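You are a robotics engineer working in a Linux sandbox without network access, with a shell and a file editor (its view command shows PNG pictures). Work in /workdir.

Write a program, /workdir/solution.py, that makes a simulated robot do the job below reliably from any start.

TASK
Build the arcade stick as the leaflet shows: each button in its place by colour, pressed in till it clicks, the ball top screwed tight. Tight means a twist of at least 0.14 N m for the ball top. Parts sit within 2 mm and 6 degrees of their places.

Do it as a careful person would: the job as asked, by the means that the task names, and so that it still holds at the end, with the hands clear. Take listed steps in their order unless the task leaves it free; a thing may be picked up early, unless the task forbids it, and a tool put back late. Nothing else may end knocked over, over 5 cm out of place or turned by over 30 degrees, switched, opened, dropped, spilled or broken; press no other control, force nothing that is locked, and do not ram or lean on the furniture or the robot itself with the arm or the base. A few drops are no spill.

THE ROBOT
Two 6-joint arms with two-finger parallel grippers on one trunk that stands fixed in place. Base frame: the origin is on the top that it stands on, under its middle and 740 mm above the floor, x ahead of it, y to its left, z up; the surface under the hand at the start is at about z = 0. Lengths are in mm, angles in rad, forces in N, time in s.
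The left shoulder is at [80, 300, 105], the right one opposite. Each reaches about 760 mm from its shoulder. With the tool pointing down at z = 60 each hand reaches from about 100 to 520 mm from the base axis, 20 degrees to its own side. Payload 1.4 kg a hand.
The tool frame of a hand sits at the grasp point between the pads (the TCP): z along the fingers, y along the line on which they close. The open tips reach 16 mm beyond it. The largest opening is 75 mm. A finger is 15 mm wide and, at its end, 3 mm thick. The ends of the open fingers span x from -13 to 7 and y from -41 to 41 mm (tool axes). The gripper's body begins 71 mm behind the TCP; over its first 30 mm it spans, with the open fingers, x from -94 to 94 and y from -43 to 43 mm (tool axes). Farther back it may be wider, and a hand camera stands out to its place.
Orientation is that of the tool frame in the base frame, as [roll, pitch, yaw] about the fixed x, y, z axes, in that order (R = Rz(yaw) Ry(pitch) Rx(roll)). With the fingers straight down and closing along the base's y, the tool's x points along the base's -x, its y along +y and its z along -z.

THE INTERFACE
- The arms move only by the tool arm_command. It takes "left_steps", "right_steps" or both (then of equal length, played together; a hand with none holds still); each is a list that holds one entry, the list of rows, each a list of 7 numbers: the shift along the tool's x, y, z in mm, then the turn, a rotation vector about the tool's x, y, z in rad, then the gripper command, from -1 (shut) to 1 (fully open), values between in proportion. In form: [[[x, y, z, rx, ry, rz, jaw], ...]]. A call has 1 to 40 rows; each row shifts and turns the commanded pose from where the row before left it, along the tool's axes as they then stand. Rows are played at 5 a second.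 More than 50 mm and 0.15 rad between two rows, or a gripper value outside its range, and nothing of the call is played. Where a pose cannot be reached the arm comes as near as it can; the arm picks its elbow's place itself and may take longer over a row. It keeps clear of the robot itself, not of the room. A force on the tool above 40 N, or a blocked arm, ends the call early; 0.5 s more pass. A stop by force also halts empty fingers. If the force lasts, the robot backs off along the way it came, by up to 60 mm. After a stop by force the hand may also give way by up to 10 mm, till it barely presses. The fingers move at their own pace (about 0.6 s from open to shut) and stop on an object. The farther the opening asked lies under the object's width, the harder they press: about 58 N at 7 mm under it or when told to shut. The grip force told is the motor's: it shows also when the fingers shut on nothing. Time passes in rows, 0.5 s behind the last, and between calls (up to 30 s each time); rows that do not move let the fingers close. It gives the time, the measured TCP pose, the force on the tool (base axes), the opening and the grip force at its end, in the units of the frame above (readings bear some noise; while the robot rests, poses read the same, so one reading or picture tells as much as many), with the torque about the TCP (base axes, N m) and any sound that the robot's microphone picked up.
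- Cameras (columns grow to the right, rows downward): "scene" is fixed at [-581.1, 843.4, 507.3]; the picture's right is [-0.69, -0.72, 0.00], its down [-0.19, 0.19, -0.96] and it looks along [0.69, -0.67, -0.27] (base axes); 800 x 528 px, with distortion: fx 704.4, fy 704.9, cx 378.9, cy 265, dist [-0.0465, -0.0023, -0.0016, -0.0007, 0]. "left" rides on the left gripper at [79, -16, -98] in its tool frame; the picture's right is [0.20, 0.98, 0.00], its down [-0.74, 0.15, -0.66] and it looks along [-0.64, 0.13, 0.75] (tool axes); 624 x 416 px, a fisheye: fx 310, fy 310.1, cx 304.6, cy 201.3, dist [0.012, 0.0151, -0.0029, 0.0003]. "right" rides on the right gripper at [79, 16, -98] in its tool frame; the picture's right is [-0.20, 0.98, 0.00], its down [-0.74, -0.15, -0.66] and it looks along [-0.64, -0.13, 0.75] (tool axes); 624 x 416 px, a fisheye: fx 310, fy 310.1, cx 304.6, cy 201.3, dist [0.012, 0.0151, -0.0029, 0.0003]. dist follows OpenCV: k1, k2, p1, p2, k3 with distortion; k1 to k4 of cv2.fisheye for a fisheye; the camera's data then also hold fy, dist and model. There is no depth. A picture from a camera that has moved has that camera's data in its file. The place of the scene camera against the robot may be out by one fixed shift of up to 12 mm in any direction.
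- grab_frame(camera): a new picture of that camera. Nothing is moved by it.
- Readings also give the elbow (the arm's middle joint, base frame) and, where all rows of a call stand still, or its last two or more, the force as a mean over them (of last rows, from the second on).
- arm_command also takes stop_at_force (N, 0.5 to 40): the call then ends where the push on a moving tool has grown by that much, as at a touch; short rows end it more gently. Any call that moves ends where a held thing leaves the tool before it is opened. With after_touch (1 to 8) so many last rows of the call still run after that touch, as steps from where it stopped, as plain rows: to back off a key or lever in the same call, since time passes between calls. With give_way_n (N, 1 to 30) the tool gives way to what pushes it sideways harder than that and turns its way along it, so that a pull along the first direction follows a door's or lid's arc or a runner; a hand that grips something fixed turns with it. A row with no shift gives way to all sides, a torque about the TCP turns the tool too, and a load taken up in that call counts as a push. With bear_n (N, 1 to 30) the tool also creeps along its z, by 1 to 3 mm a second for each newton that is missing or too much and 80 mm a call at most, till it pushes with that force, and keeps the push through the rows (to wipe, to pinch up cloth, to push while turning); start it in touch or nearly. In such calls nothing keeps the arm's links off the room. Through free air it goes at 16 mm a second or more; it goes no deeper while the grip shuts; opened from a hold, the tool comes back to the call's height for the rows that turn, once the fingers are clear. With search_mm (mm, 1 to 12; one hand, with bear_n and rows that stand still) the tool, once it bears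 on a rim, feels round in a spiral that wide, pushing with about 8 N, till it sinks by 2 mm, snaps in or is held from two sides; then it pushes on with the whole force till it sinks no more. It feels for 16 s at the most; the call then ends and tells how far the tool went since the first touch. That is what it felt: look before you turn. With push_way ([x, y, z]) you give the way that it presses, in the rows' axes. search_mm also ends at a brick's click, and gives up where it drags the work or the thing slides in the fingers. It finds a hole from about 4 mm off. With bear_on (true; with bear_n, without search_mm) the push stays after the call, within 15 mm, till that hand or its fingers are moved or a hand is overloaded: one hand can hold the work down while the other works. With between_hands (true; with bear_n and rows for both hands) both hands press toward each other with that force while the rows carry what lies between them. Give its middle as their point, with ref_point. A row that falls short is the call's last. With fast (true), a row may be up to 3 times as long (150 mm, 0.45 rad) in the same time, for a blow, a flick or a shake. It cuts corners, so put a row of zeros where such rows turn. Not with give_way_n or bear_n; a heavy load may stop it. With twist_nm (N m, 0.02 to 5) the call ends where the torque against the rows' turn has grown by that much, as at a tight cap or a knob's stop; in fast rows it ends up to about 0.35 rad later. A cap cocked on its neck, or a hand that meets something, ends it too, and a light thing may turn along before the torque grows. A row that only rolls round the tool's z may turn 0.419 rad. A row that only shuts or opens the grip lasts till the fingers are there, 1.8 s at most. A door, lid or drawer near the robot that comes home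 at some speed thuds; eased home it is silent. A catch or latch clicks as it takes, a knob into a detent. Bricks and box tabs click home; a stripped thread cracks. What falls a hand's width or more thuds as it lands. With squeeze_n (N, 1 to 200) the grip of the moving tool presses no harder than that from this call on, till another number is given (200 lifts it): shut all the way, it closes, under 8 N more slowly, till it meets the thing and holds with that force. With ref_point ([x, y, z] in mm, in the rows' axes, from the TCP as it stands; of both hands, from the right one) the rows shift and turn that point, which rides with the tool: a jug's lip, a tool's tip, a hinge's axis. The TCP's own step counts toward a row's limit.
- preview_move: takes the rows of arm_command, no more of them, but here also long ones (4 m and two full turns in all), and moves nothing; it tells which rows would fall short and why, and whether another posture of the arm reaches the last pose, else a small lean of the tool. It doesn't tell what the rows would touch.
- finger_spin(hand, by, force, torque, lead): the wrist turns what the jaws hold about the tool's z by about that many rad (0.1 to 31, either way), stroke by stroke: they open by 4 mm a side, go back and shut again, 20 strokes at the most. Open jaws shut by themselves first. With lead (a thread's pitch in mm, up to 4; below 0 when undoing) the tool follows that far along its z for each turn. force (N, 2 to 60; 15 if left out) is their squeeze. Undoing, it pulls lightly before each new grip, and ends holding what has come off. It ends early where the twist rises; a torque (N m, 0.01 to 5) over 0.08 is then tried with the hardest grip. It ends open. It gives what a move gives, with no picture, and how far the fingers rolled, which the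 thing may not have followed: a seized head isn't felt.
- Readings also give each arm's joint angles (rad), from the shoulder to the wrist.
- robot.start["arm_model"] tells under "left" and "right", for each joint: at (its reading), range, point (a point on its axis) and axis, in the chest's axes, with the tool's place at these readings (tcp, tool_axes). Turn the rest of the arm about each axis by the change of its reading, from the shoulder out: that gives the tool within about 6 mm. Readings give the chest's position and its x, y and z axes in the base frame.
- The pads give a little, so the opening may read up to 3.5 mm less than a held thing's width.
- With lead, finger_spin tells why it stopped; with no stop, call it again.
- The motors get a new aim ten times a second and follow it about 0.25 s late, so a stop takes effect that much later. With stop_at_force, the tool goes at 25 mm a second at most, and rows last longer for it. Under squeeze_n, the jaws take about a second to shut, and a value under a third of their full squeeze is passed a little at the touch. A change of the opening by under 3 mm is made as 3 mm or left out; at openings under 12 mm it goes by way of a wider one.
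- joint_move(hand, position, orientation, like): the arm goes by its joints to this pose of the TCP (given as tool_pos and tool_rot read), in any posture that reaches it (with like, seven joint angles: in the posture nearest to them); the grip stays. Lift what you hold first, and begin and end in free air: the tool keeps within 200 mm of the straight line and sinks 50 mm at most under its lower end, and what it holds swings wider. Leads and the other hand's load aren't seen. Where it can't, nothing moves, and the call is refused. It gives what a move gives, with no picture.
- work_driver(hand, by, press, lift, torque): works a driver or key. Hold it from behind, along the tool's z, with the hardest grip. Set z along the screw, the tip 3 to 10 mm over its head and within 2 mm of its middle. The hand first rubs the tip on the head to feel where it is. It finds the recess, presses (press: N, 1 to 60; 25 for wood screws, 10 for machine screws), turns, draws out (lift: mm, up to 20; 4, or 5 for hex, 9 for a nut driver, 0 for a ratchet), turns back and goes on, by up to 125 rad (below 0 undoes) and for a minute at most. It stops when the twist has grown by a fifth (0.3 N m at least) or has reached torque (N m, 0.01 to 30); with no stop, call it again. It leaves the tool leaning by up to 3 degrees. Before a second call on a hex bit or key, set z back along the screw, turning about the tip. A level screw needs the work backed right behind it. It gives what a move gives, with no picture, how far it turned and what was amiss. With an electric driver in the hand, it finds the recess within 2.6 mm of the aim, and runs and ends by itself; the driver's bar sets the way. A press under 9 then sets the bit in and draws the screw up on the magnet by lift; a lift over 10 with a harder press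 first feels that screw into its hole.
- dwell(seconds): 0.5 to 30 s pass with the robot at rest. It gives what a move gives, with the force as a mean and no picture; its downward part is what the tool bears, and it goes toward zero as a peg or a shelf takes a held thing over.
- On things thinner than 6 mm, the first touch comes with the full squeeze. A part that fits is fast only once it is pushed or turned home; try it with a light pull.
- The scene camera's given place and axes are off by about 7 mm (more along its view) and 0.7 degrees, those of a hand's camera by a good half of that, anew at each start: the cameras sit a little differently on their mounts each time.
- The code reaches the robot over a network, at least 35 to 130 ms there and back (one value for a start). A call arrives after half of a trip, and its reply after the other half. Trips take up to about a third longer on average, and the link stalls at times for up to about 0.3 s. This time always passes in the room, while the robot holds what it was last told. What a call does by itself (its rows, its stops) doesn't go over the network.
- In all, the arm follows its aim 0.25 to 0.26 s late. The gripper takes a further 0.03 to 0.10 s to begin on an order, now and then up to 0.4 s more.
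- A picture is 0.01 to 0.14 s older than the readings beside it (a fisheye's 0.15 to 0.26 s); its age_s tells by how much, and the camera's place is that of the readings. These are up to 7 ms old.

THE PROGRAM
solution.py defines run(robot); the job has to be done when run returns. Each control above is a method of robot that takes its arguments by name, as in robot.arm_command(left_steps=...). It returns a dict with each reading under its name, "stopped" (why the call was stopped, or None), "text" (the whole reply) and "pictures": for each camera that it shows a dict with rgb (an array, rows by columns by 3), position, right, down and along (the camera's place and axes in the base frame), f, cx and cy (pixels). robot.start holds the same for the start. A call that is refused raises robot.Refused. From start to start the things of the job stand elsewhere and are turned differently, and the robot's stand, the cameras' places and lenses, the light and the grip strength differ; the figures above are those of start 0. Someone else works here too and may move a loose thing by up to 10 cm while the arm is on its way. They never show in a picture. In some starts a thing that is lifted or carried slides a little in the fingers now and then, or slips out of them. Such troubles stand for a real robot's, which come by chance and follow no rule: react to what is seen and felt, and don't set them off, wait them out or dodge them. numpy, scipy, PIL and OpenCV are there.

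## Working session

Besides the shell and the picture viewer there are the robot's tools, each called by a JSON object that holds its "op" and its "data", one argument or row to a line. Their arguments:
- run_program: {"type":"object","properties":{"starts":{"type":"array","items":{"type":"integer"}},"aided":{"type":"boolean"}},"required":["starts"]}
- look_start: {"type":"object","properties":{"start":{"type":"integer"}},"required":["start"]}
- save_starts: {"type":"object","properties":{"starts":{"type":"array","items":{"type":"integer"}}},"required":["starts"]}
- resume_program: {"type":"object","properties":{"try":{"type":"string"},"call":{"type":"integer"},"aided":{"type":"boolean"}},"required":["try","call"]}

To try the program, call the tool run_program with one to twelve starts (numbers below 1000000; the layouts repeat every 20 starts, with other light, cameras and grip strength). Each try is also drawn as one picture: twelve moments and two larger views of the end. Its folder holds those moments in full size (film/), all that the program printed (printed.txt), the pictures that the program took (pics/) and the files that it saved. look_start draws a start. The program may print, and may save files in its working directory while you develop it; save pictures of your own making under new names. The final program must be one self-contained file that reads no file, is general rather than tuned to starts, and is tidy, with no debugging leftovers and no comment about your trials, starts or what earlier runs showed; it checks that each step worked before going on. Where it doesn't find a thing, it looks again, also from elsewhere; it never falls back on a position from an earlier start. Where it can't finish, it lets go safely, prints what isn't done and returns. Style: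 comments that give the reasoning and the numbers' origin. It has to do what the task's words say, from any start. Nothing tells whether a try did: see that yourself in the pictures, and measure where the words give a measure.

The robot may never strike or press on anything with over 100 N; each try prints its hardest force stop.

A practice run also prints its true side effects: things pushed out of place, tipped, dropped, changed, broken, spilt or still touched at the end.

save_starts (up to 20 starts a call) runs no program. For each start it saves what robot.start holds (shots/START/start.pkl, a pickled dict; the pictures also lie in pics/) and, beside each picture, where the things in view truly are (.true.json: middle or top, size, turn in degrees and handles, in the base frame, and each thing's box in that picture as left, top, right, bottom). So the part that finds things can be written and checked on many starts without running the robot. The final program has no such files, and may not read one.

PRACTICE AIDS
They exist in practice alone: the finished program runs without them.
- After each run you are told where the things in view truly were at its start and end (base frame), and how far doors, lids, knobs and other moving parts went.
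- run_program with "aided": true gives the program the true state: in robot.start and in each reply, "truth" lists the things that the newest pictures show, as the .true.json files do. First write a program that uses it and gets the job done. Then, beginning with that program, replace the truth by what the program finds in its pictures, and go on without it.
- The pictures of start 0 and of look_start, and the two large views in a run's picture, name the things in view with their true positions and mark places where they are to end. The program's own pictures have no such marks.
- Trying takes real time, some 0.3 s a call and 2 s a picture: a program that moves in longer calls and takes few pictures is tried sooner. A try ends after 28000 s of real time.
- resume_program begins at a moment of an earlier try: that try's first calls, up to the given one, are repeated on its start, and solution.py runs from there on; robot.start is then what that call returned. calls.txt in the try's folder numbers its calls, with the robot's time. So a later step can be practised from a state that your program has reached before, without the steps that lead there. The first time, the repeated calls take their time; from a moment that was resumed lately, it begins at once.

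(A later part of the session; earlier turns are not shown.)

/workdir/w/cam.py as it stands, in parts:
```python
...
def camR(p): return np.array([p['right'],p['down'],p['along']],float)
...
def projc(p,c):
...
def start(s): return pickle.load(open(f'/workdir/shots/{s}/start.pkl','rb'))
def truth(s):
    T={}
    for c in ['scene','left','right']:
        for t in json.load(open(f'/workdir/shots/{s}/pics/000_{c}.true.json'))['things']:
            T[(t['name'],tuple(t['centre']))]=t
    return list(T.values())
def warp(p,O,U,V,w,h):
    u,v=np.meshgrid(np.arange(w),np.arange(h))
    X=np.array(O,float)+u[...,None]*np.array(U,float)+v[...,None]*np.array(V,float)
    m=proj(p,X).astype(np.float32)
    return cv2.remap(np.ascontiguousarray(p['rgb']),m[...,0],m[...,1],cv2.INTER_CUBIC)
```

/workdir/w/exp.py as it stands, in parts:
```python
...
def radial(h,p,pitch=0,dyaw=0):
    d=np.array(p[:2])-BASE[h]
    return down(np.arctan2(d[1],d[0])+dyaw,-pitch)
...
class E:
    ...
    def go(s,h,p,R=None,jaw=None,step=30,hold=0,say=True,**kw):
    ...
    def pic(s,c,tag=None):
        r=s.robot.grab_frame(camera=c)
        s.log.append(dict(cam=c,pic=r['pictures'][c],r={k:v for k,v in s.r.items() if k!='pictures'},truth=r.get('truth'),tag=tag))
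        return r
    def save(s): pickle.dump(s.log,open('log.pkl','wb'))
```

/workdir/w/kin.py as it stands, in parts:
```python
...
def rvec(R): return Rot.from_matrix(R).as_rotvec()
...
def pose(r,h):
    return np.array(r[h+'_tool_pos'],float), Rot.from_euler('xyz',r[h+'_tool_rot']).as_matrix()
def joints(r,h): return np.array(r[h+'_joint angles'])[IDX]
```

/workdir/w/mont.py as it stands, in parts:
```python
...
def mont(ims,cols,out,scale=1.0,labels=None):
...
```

View /workdir/w/a.png

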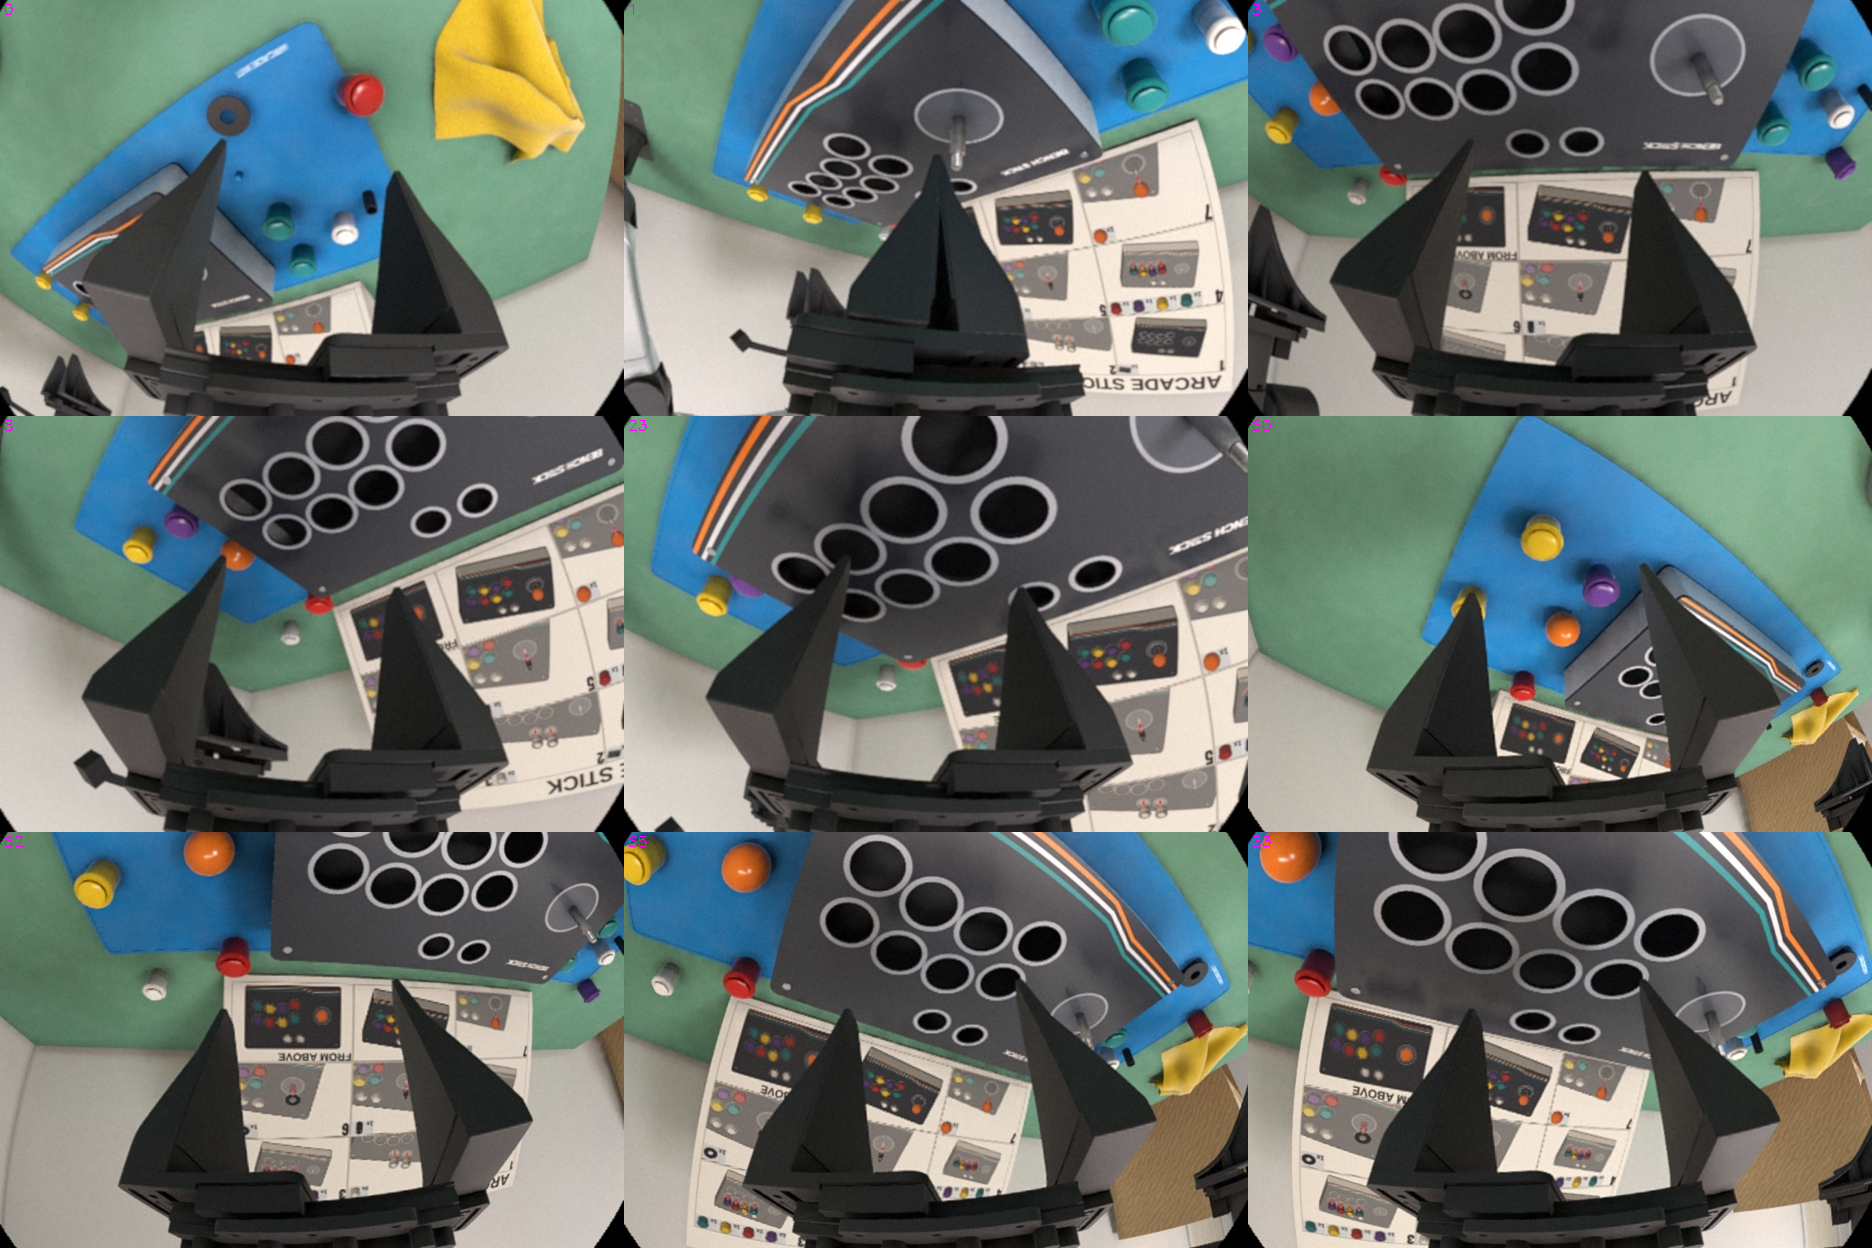

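```bash
cd /workdir && rm -f w/a.png && python3 -c "
import sys; sys.path.insert(0,'w')
from cam import *; from mont import *
s=13
d=start(s); p=d['pictures']['scene']
c=[t for t in truth(s) if t['name']=='arcade stick case'][0]['centre']
im=warp(p,[c[0]+125,c[1]+175,56],[0,-1/3,0],[-1/3,0,0],1050,750)
cv2.imwrite('w/a.png',im[:,:,::-1])
"
```

```text
(no output)
```

View /workdir/w/a.png

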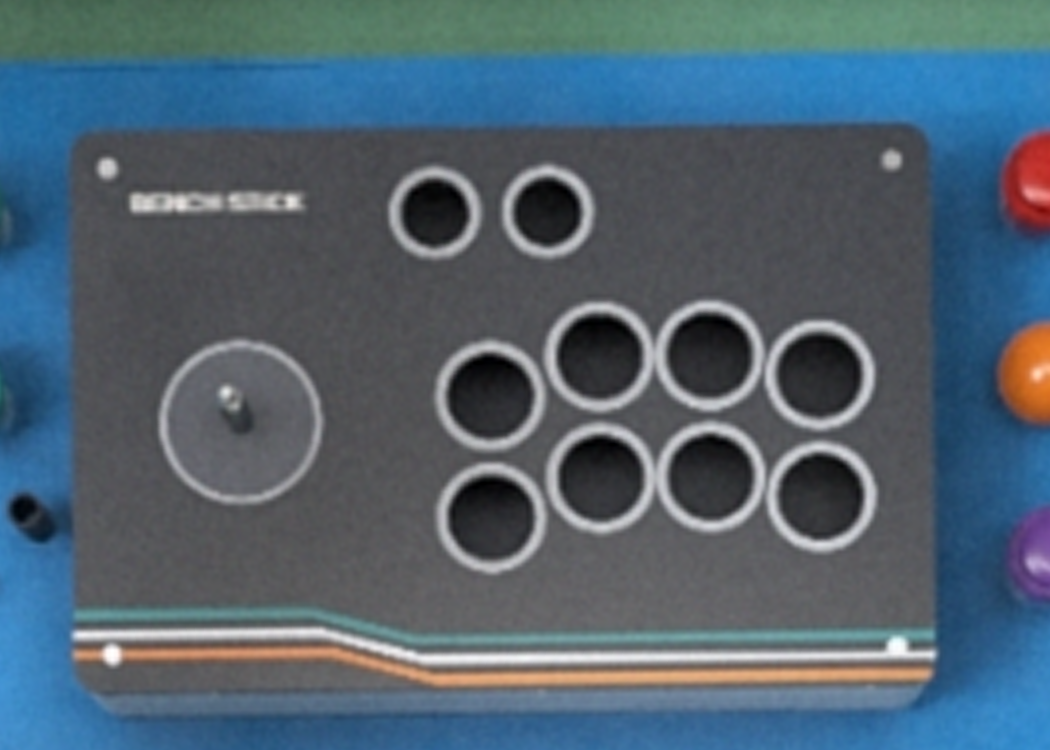

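```bash
cd /workdir && cat > w/pan.py <<'EOF'
from cam import *; from kin import *
np.set_printoptions(precision=2,suppress=True,linewidth=160)
# case frame: x far, y left, z up, origin panel middle
HOLES=np.array([(66,22),(66,-16),(4,4),(17,-33),(17,-70),(10,-107),(-37,4),(-24,-33),(-24,-70),(-31,-107)],float)
RIN=np.array([12,12]+[15]*8,float); ROUT=RIN+3.5
SHAFT=np.array([-4,88.])
def model():
    P=[];N=[];ID=[]
    for k,(c,a,b) in enumerate(list(zip(HOLES,RIN,ROUT))+[(SHAFT,26,27.6)]):
        t=np.linspace(0,2*np.pi,32,endpoint=False); u=np.c_[np.cos(t),np.sin(t)]
        P+=[c+a*u,c+b*u]; N+=[u,-u]; ID+=[np.full(32,2*k),np.full(32,2*k+1)]
    P=np.vstack(P);N=np.vstack(N)
    return np.c_[P,0*P[:,0]],np.c_[N,0*N[:,0]],np.concatenate(ID)
MP,MN,MID=model()
def samp(g,uv): return cv2.remap(g,uv[...,0].astype(np.float32),uv[...,1].astype(np.float32),cv2.INTER_CUBIC,borderMode=cv2.BORDER_REPLICATE)
def template(res=1.5):
    u,v=np.meshgrid(np.arange(-95,95,res),np.arange(-145,145,res),indexing='ij'); T=np.zeros(u.shape,np.float32)
    for c,a,b in zip(HOLES,RIN,ROUT):
        d=np.hypot(u-c[0],v-c[1]); T[d<b]=1; T[d<a]=-0.55
    return T
def coarse(p,C,Rc,res=1.5):
    g=np.log(p['rgb'].min(2).astype(np.float32)+15)
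    u,v=np.meshgrid(np.arange(-135,135,res),np.arange(-185,185,res),indexing='ij')
    c=(np.stack([u,v,0*u],-1)-C)@Rc.T; uv=projc(p,c)
    ok=(uv[...,0]>0)&(uv[...,0]<623)&(uv[...,1]>0)&(uv[...,1]<415)
    w=samp(g,uv); w=(w-cv2.GaussianBlur(w,(0,0),8))*ok
    m=cv2.matchTemplate(w.astype(np.float32),template(res),cv2.TM_CCORR)
    out=[]
    for k in range(3):
        i,j=np.unravel_index(m.argmax(),m.shape); m[max(i-8,0):i+8,max(j-8,0):j+8]=-1e9
        out.append(C-np.array([i*res-40,j*res-40,0]))
    return out
def edges(g,p,C,Rc,rng,P=MP,N=MN):
    c=(P-C)@Rc.T; uv=projc(p,c)
    T=np.cross(N,[0,0,1.]); t=projc(p,(P+0.1*T-C)@Rc.T)-uv; t/=np.linalg.norm(t,axis=1)[:,None]
    n=np.c_[-t[:,1],t[:,0]]; sc=np.sum(n*(projc(p,(P+0.1*N-C)@Rc.T)-uv),1)*10; n*=np.sign(sc)[:,None]
    s=np.arange(-rng-0.5,rng+0.51,0.5)
    v=samp(g,uv[:,None]+s[None,:,None]*n[:,None]); d=v[:,2:]-v[:,:-2]; s=s[1:-1]
    k=np.argmax(d*(1-0.5*(s/rng)**2),1).clip(1,len(s)-2); r=np.arange(len(k))
    a,b,e=d[r,k-1],d[r,k],d[r,k+1]
    off=s[k]+0.5*np.clip(0.5*(a-e)/np.minimum(a-2*b+e,-1e-6),-1,1)
    ok=(b>10)&(uv[:,0]>4)&(uv[:,0]<619)&(uv[:,1]>4)&(uv[:,1]<411)&(np.abs(sc)>0.6)
    return uv+off[:,None]*n,n,ok
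def refine(p,C,Rc,rngs=(10,10,8,6,4,3,2,2)):
    g=cv2.GaussianBlur(p['rgb'].astype(np.float32).mean(2),(0,0),0.6)
    for rng in rngs:
        m,n,ok=edges(g,p,C,Rc,rng)
        if ok.sum()<20: return C,Rc,0,9,None
        P=MP[ok];m=m[ok];n=n[ok]
        for it in range(4):
            f=lambda x:np.sum((projc(p,(P-C-x[:3])@(Rc@rot(x[3:]).T).T)-m)*n,1)
            r=f(np.zeros(6)); J=np.stack([(f(np.eye(6)[i]*1e-4)-r)/1e-4 for i in range(6)],1)
            w=1/(1+(r/(rng*0.2))**2)**2
            x=-np.linalg.solve(J.T@(J*w[:,None])+np.diag([.01]*3+[1000]*3),J.T@(w*r))
            C=C+x[:3]; Rc=Rc@rot(x[3:]).T
    inl=np.abs(r)<0.8
    return C,Rc,inl.sum(),r[inl].std(),(m[inl],n[inl],MID[ok][inl])
def orth(R): return Rot.from_matrix(R).as_matrix()
EOF
cat > w/a1.py <<'EOF'
from pan import *
import sys
for run in sys.argv[1:]:
    L=pickle.load(open(f'../runs/{run}/log.pkl','rb')); s=int(run.split('start')[1])%20
    c0=np.array([t for t in truth(s) if t['name']=='arcade stick case'][0]['centre']); c0[2]=50
    out=[]
    for i,l in enumerate(L):
        p=l['pic']; h=l['cam']; C0=p['position']-c0; R0=orth(camR(p))
        best=max((refine(p,C,R0) for C in coarse(p,C0,R0)),key=lambda x:x[2])
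        C,Rc,n,sd,obs=best
        tp,tR=pose(l['r'],h); dR=Rc.T@R0; ttp=C+c0+dR@(tp-p['position'])
        if l['tag'] is None and i%2==0 and run==sys.argv[1]: print(i,h,n,round(sd,2),tp,'dp',ttp-tp,'dR',np.degrees(rvec(dR)),'tool',np.degrees(tR.T@rvec(dR)))
        out.append(dict(i=i,h=h,C=C,Rc=Rc,n=n,sd=sd,obs=obs,tag=l['tag'],c0=c0,q=joints(l['r'],h),tp=tp,tR=tR,Cr=p['position'],Rr=R0,F=l['r'][h+'_wrist_force']))
    pickle.dump(out,open(f'fit_{run}.pkl','wb'))
EOF
cd w; time python3 a1.py 004_start1 004_start4 004_start13
```

```text
0 left 33 0.31 [249.7 278.6 150.1] dp [ 42.46 -58.63 -27.94] dR [-1.39 -8.86 -1.86] tool [-4.61 -7.69  1.89]
2 left 427 0.32 [296.   64.7 137.3] dp [-2.01  1.17 -8.4 ] dR [ 1.89  0.4  -0.39] tool [0.62 1.86 0.2 ]
4 left 472 0.32 [275.6 -25.2 122.4] dp [ 0.2   1.85 -9.9 ] dR [ 2.12  0.28 -0.59] tool [0.28 2.13 0.56]
6 left 534 0.33 [394.7  39.8 144.5] dp [-0.84 -0.9  -8.4 ] dR [ 1.76  0.8  -0.81] tool [0.   1.93 0.83]
8 left 531 0.32 [328.7 -72.1 161.6] dp [  1.34   1.98 -10.85] dR [ 1.99  0.25 -0.6 ] tool [-0.74  1.73  0.92]
10 left 588 0.31 [ 326.8 -129.1  149.7] dp [ 2.53  0.89 -7.69] dR [ 1.47 -0.2  -1.04] tool [-0.8   0.19  1.62]
12 left 259 0.32 [259.   64.9 117.8] dp [-0.77  1.63 -9.38] dR [ 1.83  0.43 -0.34] tool [0.37 1.86 0.19]
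14 left 465 0.31 [220.4 -72.2 138.8] dp [ -1.69   1.72 -10.67] dR [ 2.23 -0.   -0.73] tool [0.78 2.14 0.58]
16 left 592 0.33 [378.3  19.3 157.3] dp [ 0.21  0.68 -9.48] dR [ 1.99  0.75 -0.53] tool [-0.22  2.08  0.65]
18 left 572 0.33 [288.5 -30.9 149.1] dp [  0.59   1.01 -10.47] dR [ 2.13  0.33 -0.72] tool [-0.47  2.02  0.93]
20 left 524 0.33 [277.1   4.5 167.9] dp [ 2.25  1.41 -9.38] dR [ 1.8   0.48 -0.81] tool [-1.22  1.21  1.08]
22 left 304 0.31 [ 309.4 -114.   142. ] dp [ -0.62   2.36 -11.55] dR [ 2.02 -0.02 -0.55] tool [0.19 2.01 0.53]
60 right 92 0.25 [ 251.4 -279.9  150.2] dp [ 1.23 -2.95 -4.23] dR [-0.62 -1.23  1.95] tool [ 1.25 -0.54 -1.95]
62 right 519 0.28 [ 372.2 -144.   154.4] dp [-1.82 -0.78 -5.03] dR [-1.37 -1.57  2.13] tool [ 0.9  -1.16 -2.59]
64 right 619 0.3 [ 389.7 -127.   169.3] dp [ 1.61 -0.55 -4.92] dR [-1.05 -1.64  2.16] tool [ 1.46 -0.12 -2.51]
66 right 577 0.28 [223.4 -56.8 169.3] dp [ 1.53  1.78 -7.24] dR [-0.85 -2.69  1.63] tool [ 1.69  0.45 -2.75]
68 right 518 0.29 [ 400.3 -110.3  161.9] dp [ 0.11  0.49 -5.47] dR [-1.12 -1.68  2.4 ] tool [ 1.42 -0.58 -2.74]
70 right 614 0.29 [301.6 -84.8 139.1] dp [-2.09 -0.82 -6.32] dR [-1.65 -1.79  1.85] tool [ 0.65 -1.7  -2.46]
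72 right 532 0.31 [359.7 -45.6 149.9] dp [-1.25 -1.06 -6.67] dR [-1.38 -1.68  2.05] tool [ 0.78 -1.47 -2.48]
74 right 527 0.28 [ 311.7 -138.3  155. ] dp [-1.77 -0.02 -6.38] dR [-0.79 -1.77  2.56] tool [ 1.08 -1.61 -2.56]
76 right 575 0.29 [341.9  29.4 167.5] dp [-2.05  0.53 -7.73] dR [-1.73 -1.82  1.85] tool [ 0.89 -1.47 -2.6 ]
78 right 508 0.32 [ 271.6 -151.3  155.4] dp [ 0.69 -1.01 -5.07] dR [-0.98 -1.73  2.06] tool [ 1.52 -0.37 -2.4 ]
80 right 335 0.29 [ 290.2 -169.1  118.6] dp [-0.43 -1.56 -6.1 ] dR [-0.71 -1.7   2.11] tool [ 1.25 -1.35 -2.11]
82 right 516 0.28 [ 281.6 -140.3  136.1] dp [-1.52 -1.41 -5.76] dR [-1.52 -1.95  1.81] tool [ 0.93 -1.35 -2.59]
real	0m26.693s
user	0m26.518s
sys	0m0.344s
```

```bash
cd /workdir/w && cat > a2.py <<'EOF'
from pan import *
from scipy.optimize import least_squares
from scipy.sparse import lil_matrix
F=[];p=start(1)['pictures']['left']
for run in ['004_start1','004_start4','004_start13']:
    for f in pickle.load(open(f'fit_{run}.pkl','rb')):
        if f['tag'] is None and f['n']>400: f['run']=run; F.append(f)
print(len(F))
G0=np.r_[np.vstack([HOLES,SHAFT]).ravel(),12,15.5,15,18.5,26,27.6,0,0,0,0,0]
def unproj(uv,g):
    x=(uv[:,0]-p['cx']-g[31])/(p['f']+g[30]);y=(uv[:,1]-p['cy']-g[32])/(p['fy']+g[30]);td=np.hypot(x,y);th=td.copy();d=p['dist']
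    for i in range(6): t2=th*th; th=td/(1+t2*(d[0]+t2*(d[1]+t2*(d[2]+t2*d[3]))))
    s=np.sin(th)/td; return np.c_[x*s,y*s,np.cos(th)]
def res(f,x,g):
    m,n,ID=f['obs']; C=f['C']+x[:3]; Rc=f['Rc']@rot(x[3:]).T
    cen=g[:22].reshape(11,2)[ID//2]; rad=g[22:28][np.array([0,0]+[1]*8+[2])[ID//2]*2+ID%2]
    def d(uv):
        v=unproj(uv,g)@Rc; X=C[:2]-v[:,:2]*(C[2]/v[:,2:]); return np.linalg.norm(X-cen,axis=1)-rad
    a=d(m); return a/(d(m+0.5*n)-d(m-0.5*n))+g[28+ID%2]*(ID<20)
g=G0.copy()
for free_intr in (0,1):
  for it in range(5):
    H=np.zeros((len(g),)*2);b=np.zeros(len(g));st=[];rr=[]
    for f in F:
        z=np.zeros(6); r=res(f,z,g); rr.append(r)
        A=np.stack([(res(f,z+np.eye(6)[i]*1e-5,g)-r)/1e-5 for i in range(6)],1)
        B=np.stack([(res(f,z,g+np.eye(len(g))[i]*1e-4)-r)/1e-4 for i in range(len(g))],1)
        w=1/(1+(r/0.4)**2); A=A*w[:,None];B=B*w[:,None];r=r*w
        Ai=np.linalg.pinv(A); Bp=B-A@(Ai@B); H+=Bp.T@Bp; b+=Bp.T@r; st.append((Ai,B,r))
    pr=np.r_[np.full(30,1.),np.full(3,1e-3 if free_intr else 1e6)]
    dg=-np.linalg.solve(H+np.diag(pr),b+pr*(g-G0)); g+=dg
    for f,(Ai,B,r) in zip(F,st):
        x=-Ai@(r+B@dg); f['C']=f['C']+x[:3]; f['Rc']=f['Rc']@rot(x[3:]).T
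  print(np.concatenate(rr).std()); print(g[:22].reshape(11,2).T,g[22:])
  if not free_intr:
    u,v=np.meshgrid(np.arange(105,-105,-0.2),np.arange(155,-155,-0.2),indexing='ij'); X=np.stack([u,v,0*u],-1)
    acc=0;W=0;L=pickle.load(open('../runs/004_start13/log.pkl','rb'))
    for f in F:
        if f['run']!='004_start13': continue
        uv=projc(p,(X-f['C'])@f['Rc'].T); im=samp(L[f['i']]['pic']['rgb'],uv)
        w=((uv[...,0]>10)&(uv[...,0]<610)&(uv[...,1]>2)&(uv[...,1]<140))*(f['C'][2]/np.linalg.norm(X-f['C'],axis=-1)**2*200)**6
        acc=acc+im*w[...,None];W=W+w[...,None]
    M=acc/(W+1e-12); cv2.imwrite('mosaic.png',M[:,:,::-1])
EOF
time python3 a2.py
```

```text
102
0.18720353396243083
[[  66.04   66.04    3.97   17.     17.01   10.01  -37.02  -24.02  -24.    -30.99   -4.04]
 [  22.    -16.05    4.    -33.02  -70.02 -107.05    4.02  -32.99  -69.99 -107.01   88.13]] [12.08 15.3  15.1  18.27 25.22 27.48  0.52  0.18  0.   -0.    0.  ]
0.18698254787707916
[[  66.03   66.04    3.98   17.01   17.01   10.    -37.02  -24.01  -24.    -31.     -4.05]
 [  22.    -16.05    4.    -33.02  -70.03 -107.06    4.03  -32.99  -70.   -107.02   88.12]] [12.08 15.29 15.11 18.27 25.21 27.48  0.53  0.18  0.17 -0.75  0.61][ WARN:0@10.452] global loadsave.cpp:1063 imwrite_ Unsupported depth image for selected encoder is fallbacked to CV_8U.

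real	0m17.687s
user	0m31.288s
sys	0m0.411s
```

View /workdir/w/mosaic.png

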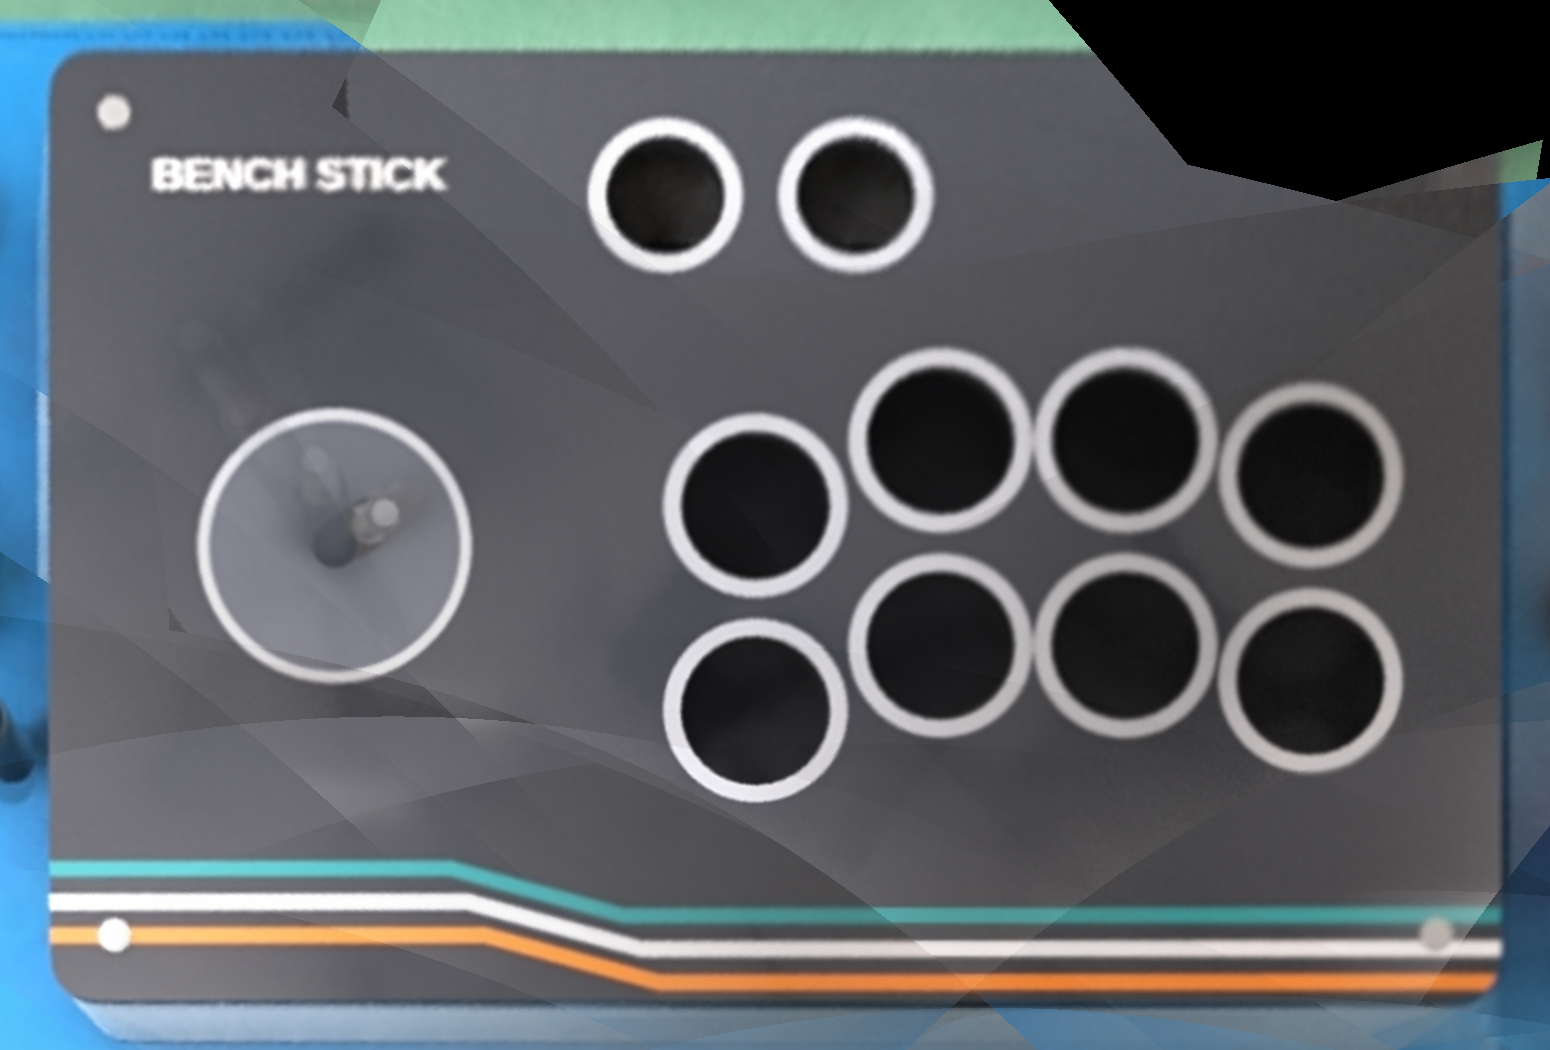

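```bash
cd /workdir/w && cat > a3.py <<'EOF'
from pan import *
from scipy.optimize import least_squares
st=start(1); K={h:Kin(st,h) for h in ('left','right')}
def grav(K,q):
    p,R,J,A,P=K.fk(q,True)
    pts=[(P[1]+P[2])/2,(P[2]+P[3])/2,P[4],P[5],p-R[:,2]*80-R[:,0]*35]; m=[1.47,0.98,0.47,0.4,0.7]
    t=np.zeros(6)
    for j in range(1,6):
        for k in range(j-1,5): t[j]+=A[j]@np.cross((pts[k]-P[j])/1000,[0,0,-9.81*m[k]])
    return t
for run in ['004_start1','004_start4','004_start13']:
  for h in K:
    F=[f for f in pickle.load(open(f'fit_{run}.pkl','rb')) if f['h']==h and f['n']>380]
    S=[f for f in F if f['tag']]; F=[f for f in F if not f['tag']]
    for f in F+S: f['q']=K[h].ik(f['tp'],f['tR'],f['q'])[0]; f['g']=grav(K[h],f['q'])
    def res(x,F):
        out=[]
        for f in F:
            p,R=K[h].fk(f['q']+x[:6]/57.3+f['g']*x[6:12]/57.3)
            Ct=f['tR'].T@(f['Cr']-f['tp']); Rt=f['tR'].T@f['Rr'].T
            D=rot(x[15:18]/57.3)
            C=p+R@(D@Ct+x[12:15])+x[18:21]; Rc=R@D@Rt
            dR=f['Rc'].T@Rc.T
            out.append(np.r_[f['C']+f['c0']+dR@(p-C)-p,np.degrees(rvec(dR))*3])
        return np.array(out)
    for name,pr in (('tool',[1e3]*12+[.1]*9),('offs',[.1]*6+[1e3]*6+[.1]*9),('offs+grav',[.1]*12+[.1]*9),('tool+grav',[1e3]*6+[.1]*15)):
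        s=least_squares(lambda x:np.r_[res(x,F).ravel(),x*pr],np.zeros(21))
        print(run,h,name,res(s.x,F).std(0)/[1,1,1,3,3,3], *([s.x[:6],s.x[6:12],s.x[12:15],s.x[15:18],s.x[18:]] if name=='offs+grav' else []))
    if S: print('  steps',res(s.x,S).std(0)/[1,1,1,3,3,3])
EOF
time python3 a3.py
```

```text
004_start1 left tool [0.56 0.7  1.13 0.23 0.77 0.18]
004_start1 left offs [0.47 0.58 0.93 0.14 0.13 0.17]
004_start1 left offs+grav [0.45 0.59 0.89 0.12 0.11 0.16] [ 0.28  0.48 -2.42  1.38  1.01  0.15] [-0.    0.    0.41 -0.24  0.63  0.06] [-3.41 -1.22  0.81] [0.32 0.18 0.78] [ 1.95  0.4  -6.46]
004_start1 left tool+grav [0.71 0.57 0.91 0.34 0.32 0.18]
  steps [0.75 0.59 0.34 0.06 0.05 0.1 ]
004_start1 right tool [0.46 0.67 0.88 0.63 0.36 0.18]
004_start1 right offs [0.57 0.65 0.92 0.19 0.13 0.16]
004_start1 right offs+grav [0.51 0.53 0.82 0.16 0.1  0.15] [ 0.28 -0.76 -0.96 -0.8   1.67 -2.29] [-0.    0.08  0.21  0.4   0.61  0.29] [ 2.11 -1.75  1.73] [-0.27 -0.28 -0.05] [-4.1   5.03 -4.14]
004_start1 right tool+grav [0.45 0.69 0.85 0.52 0.42 0.21]
  steps [0.57 0.69 0.27 0.03 0.03 0.11]
004_start4 left tool [0.92 1.05 1.13 0.35 0.4  0.18]
004_start4 left offs [0.66 0.55 0.88 0.17 0.11 0.17]
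004_start4 left offs+grav [0.66 0.51 0.84 0.16 0.1  0.17] [-0.04 -0.49 -0.1   1.08  0.04 -0.97] [ 0.    0.03  0.07  0.46  0.66 -0.02] [-1.77  0.29  3.78] [-0.41  0.03 -1.41] [ 3.47 -0.87 -7.53]
004_start4 left tool+grav [0.81 0.55 0.84 0.16 0.12 0.17]
  steps [0.48 0.52 0.17 0.02 0.02 0.08]
004_start4 right tool [1.21 0.78 1.43 0.23 0.93 0.3 ]
004_start4 right offs [0.68 0.54 0.75 0.15 0.16 0.16]
004_start4 right offs+grav [0.63 0.49 0.73 0.13 0.09 0.16] [ 0.19 -0.32  0.64  2.43  1.9  -0.18] [-0.    0.06 -0.09  0.53  1.28  0.2 ] [ 2.84  2.64 -1.31] [-0.74 -0.17 -0.34] [ 8.06  2.23 -7.08]
004_start4 right tool+grav [0.78 0.78 0.76 0.38 0.35 0.25]
  steps [0.7  0.63 0.36 0.04 0.03 0.11]
004_start13 left tool [1.35 1.55 2.16 0.69 1.46 0.17]
004_start13 left offs [0.61 0.61 0.9  0.11 0.16 0.11]
004_start13 left offs+grav [0.59 0.52 0.89 0.08 0.12 0.11] [ 0.4  -0.31  0.28  3.28  1.6   1.8 ] [-0.    0.02 -0.01  0.74  0.21 -0.07] [ 3.38 -0.38  2.9 ] [ 0.2   0.17 -2.8 ] [12.88 -0.02 -9.65]
004_start13 left tool+grav [1.25 0.95 1.12 0.36 0.55 0.14]
  steps [0.37 0.46 0.32 0.04 0.03 0.07]
004_start13 right tool [0.62 0.68 1.13 0.45 0.37 0.18]
004_start13 right offs [0.52 0.47 0.68 0.13 0.14 0.15]
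004_start13 right offs+grav [0.46 0.4  0.66 0.09 0.14 0.16] [-0.13  0.09  0.05 -0.58 -1.71  1.35] [ 0.    0.04  0.01  0.42 -0.35  0.27] [ 6.52  2.06 -4.86] [-0.01 -0.39 -0.78] [-1.05 -4.89 -3.41]
004_start13 right tool+grav [0.61 0.62 0.77 0.34 0.42 0.2 ]
  steps [0.74 0.75 0.32 0.04 0.04 0.11]
real	0m11.036s
user	0m11.150s
sys	0m0.050s
```

```bash
cd /workdir/w
python3 -c "
from pan import *; from mont import *
L=pickle.load(open('../runs/004_start13/log.pkl','rb'))
ims=[]
for h in ('left','right'):
    S=np.array([l['pic']['rgb'] for l in L if l['cam']==h and l['r'][h+'_gripper_width']>74 and not l['tag']])
    print([l['r'][h+'_gripper_width'] for l in L if l['cam']==h and not l['tag']])
    m=S.mean(0)[120:260,180:450]
    ims.append(cv2.resize((255*(m/255)**0.6).astype('uint8')[:,:,::-1],None,fx=4,fy=4,interpolation=cv2.INTER_CUBIC))
mont(ims,1,'a.png')
"
```

```text
[75.0, 0.0, 74.8, 74.8, 37.7, 74.8, 74.8, 74.8, 74.8, 74.8, 0.0, 74.5, 74.5, 0.0, 75.0, 75.0, 38.0, 75.0, 75.0, 75.0, 75.0, 75.0, 75.0, 75.0]
[75.0, 75.0, 75.0, 75.0, 0.0, 75.0, 75.0, 0.0, 75.0, 75.0, 75.0, 75.0, 75.0, 38.0, 75.0, 75.0, 75.0, 75.0, 75.0, 75.0, 75.0, 75.0, 0.0, 74.8]
```

View /workdir/w/a.png

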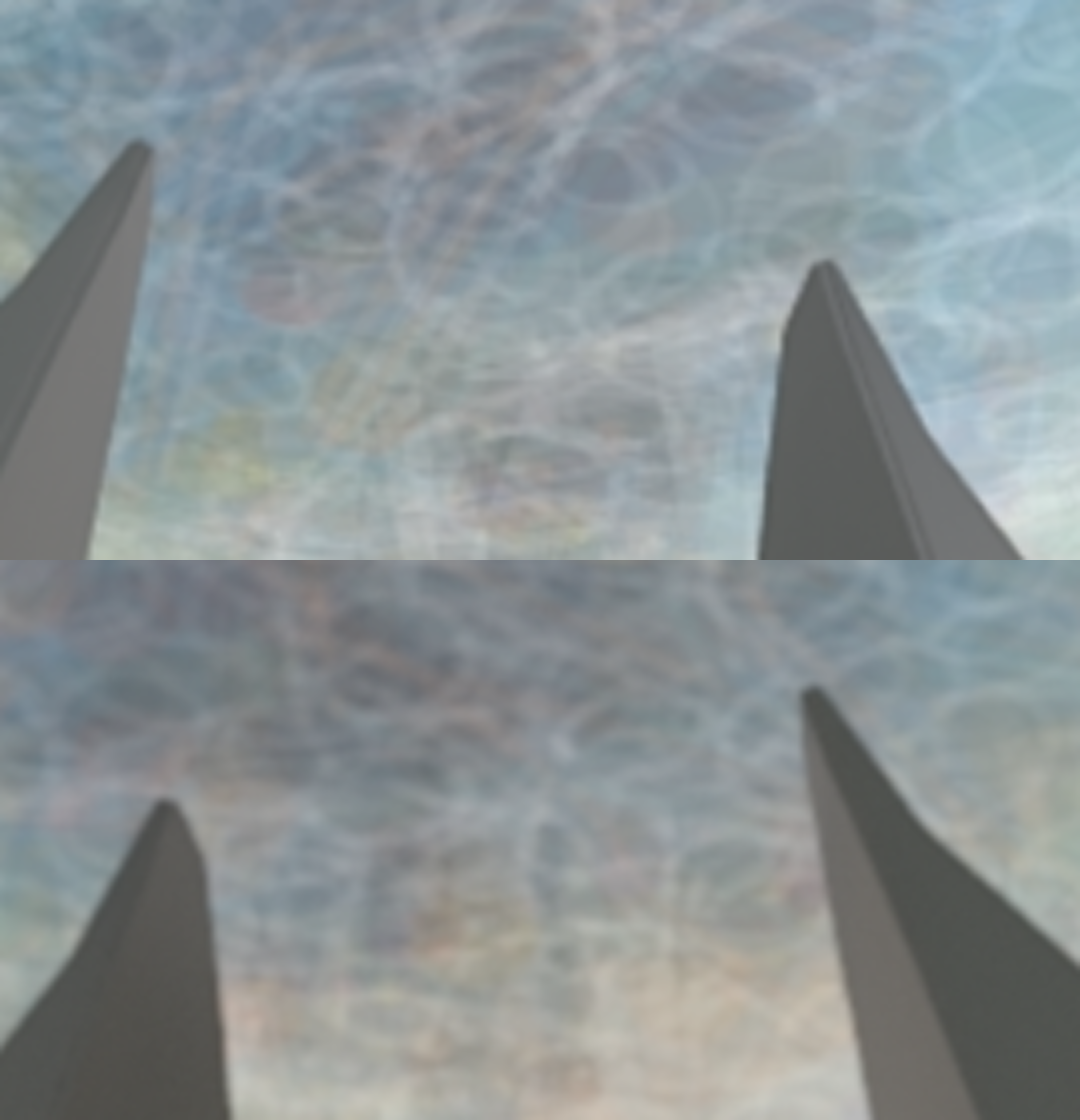

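```bash
cd /workdir/w && python3 -c "
from pan import *; from mont import *
ims=[]
for h in ('left','right'):
    Cs=[];Rs=[]
    for s in range(20):
        st=start(s); p,R=pose(st,h); c=st['pictures'][h]; Cs.append(R.T@(c['position']-p)); Rs.append(orth(camR(c)@R))
    Rm=Rot.from_matrix(Rs).mean().as_matrix()
    print(h,np.mean(Cs,0),np.std(Cs,0),np.degrees(np.std([rvec(Rm.T@r) for r in Rs],0))); print(np.round(Rm,4).tolist())
    for sg in (1,-1):
        acc=0
        for s in range(20):
            st=start(s); p,R=pose(st,h); c=st['pictures'][h]
            acc=acc+warp(c,p+R@[-40,sg*37.5,-50],R[:,0]/6,R[:,2]/6,390,450).astype(float)/20
        im=(255*(acc/255)**0.6).astype('uint8')[:,:,::-1].copy()
        for x in range(0,390,60): cv2.line(im,(x,0),(x,450),(0,0,255) if x==240 else (0,255,255),1)
        for y in range(0,450,60): cv2.line(im,(0,y),(390,y),(0,0,255) if y==300 else (0,255,255),1)
        ims.append(im)
for s in range(4):
    im=start(s+2)['pictures']['left']['rgb'][150:225,365:430,::-1]
    ims.append(cv2.resize(im,None,fx=6,fy=6,interpolation=cv2.INTER_CUBIC))
mont(ims,4,'a.png')
"
```

```text
left [ 78.69 -16.12 -98.15] [0.86 0.97 0.2 ] [0.05 0.07 0.07]
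[[0.2029, 0.9792, 0.0001], [-0.7386, 0.1531, -0.6565], [-0.6428, 0.1331, 0.7543]]
right [ 78.78  16.32 -97.88] [0.81 0.67 0.24] [0.06 0.06 0.05]
[[-0.203, 0.9792, 0.0004], [-0.7384, -0.1529, -0.6568], [-0.643, -0.1336, 0.7541]]
```

View /workdir/w/a.png

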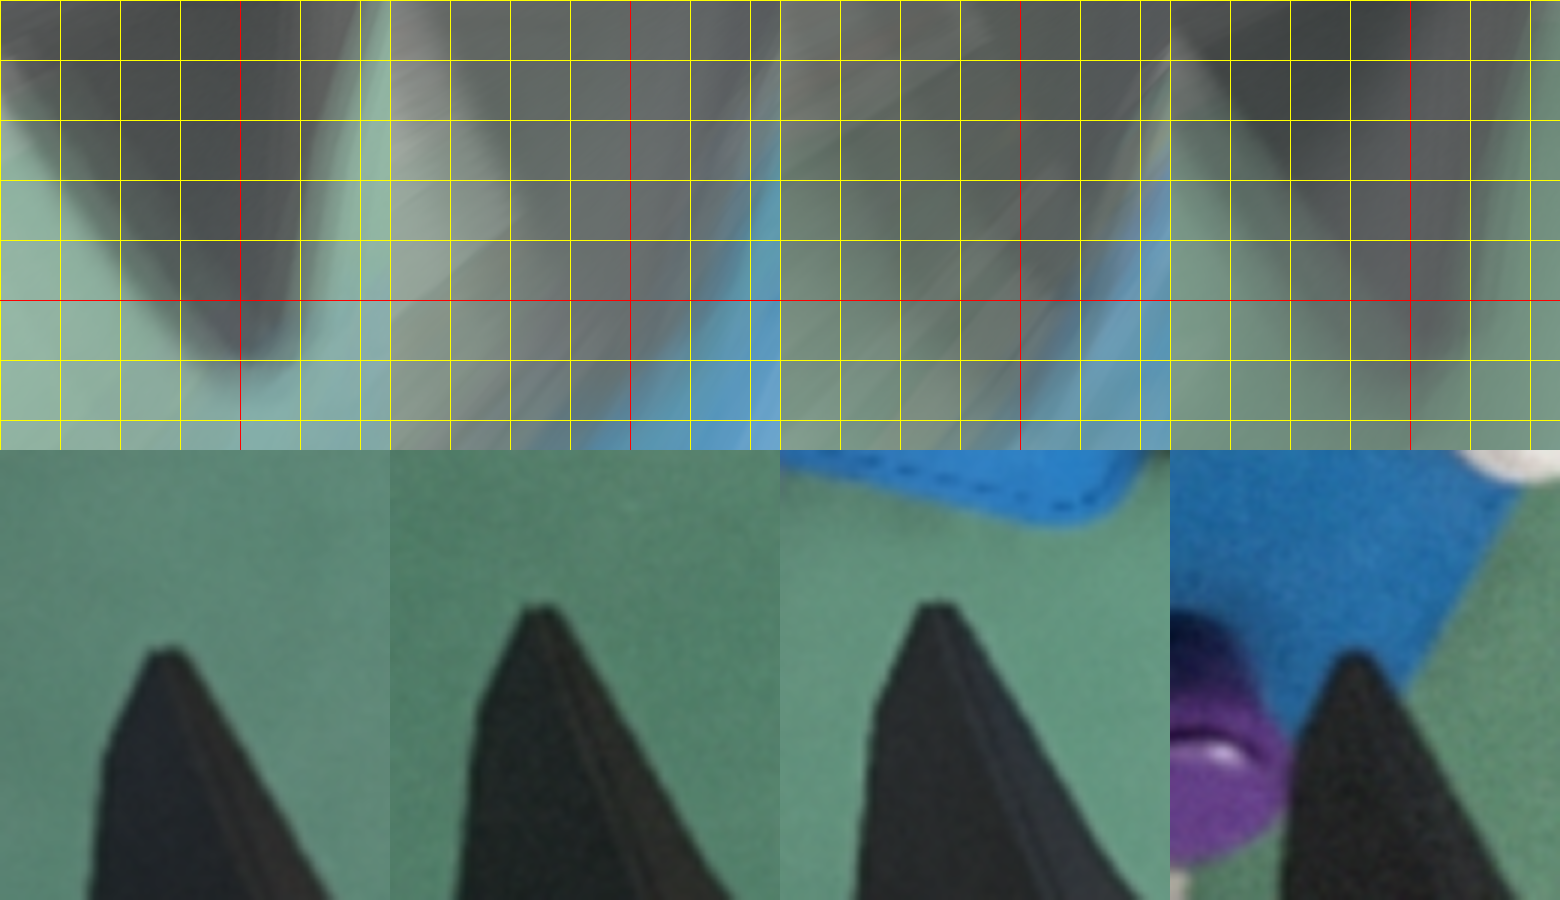

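```bash
cd /workdir && cat > solution.py <<'EOF'
import sys; sys.path.insert(0,'/workdir/w')
from exp import *
def run(robot):
    e=E(robot)
    for h,sg in (('left',1),('right',-1)):
        p=[230,sg*380,140]; e.go(h,p,radial(h,p,-0.1,-sg*0.45),say=False)
        for j in (1,0.4,-0.2,-0.6,-1,-0.2,1):
            e.go(h,p,jaw=j,hold=4,say=False); e.pic(h)
    e.save()
EOF
```

```text
(no output)
```

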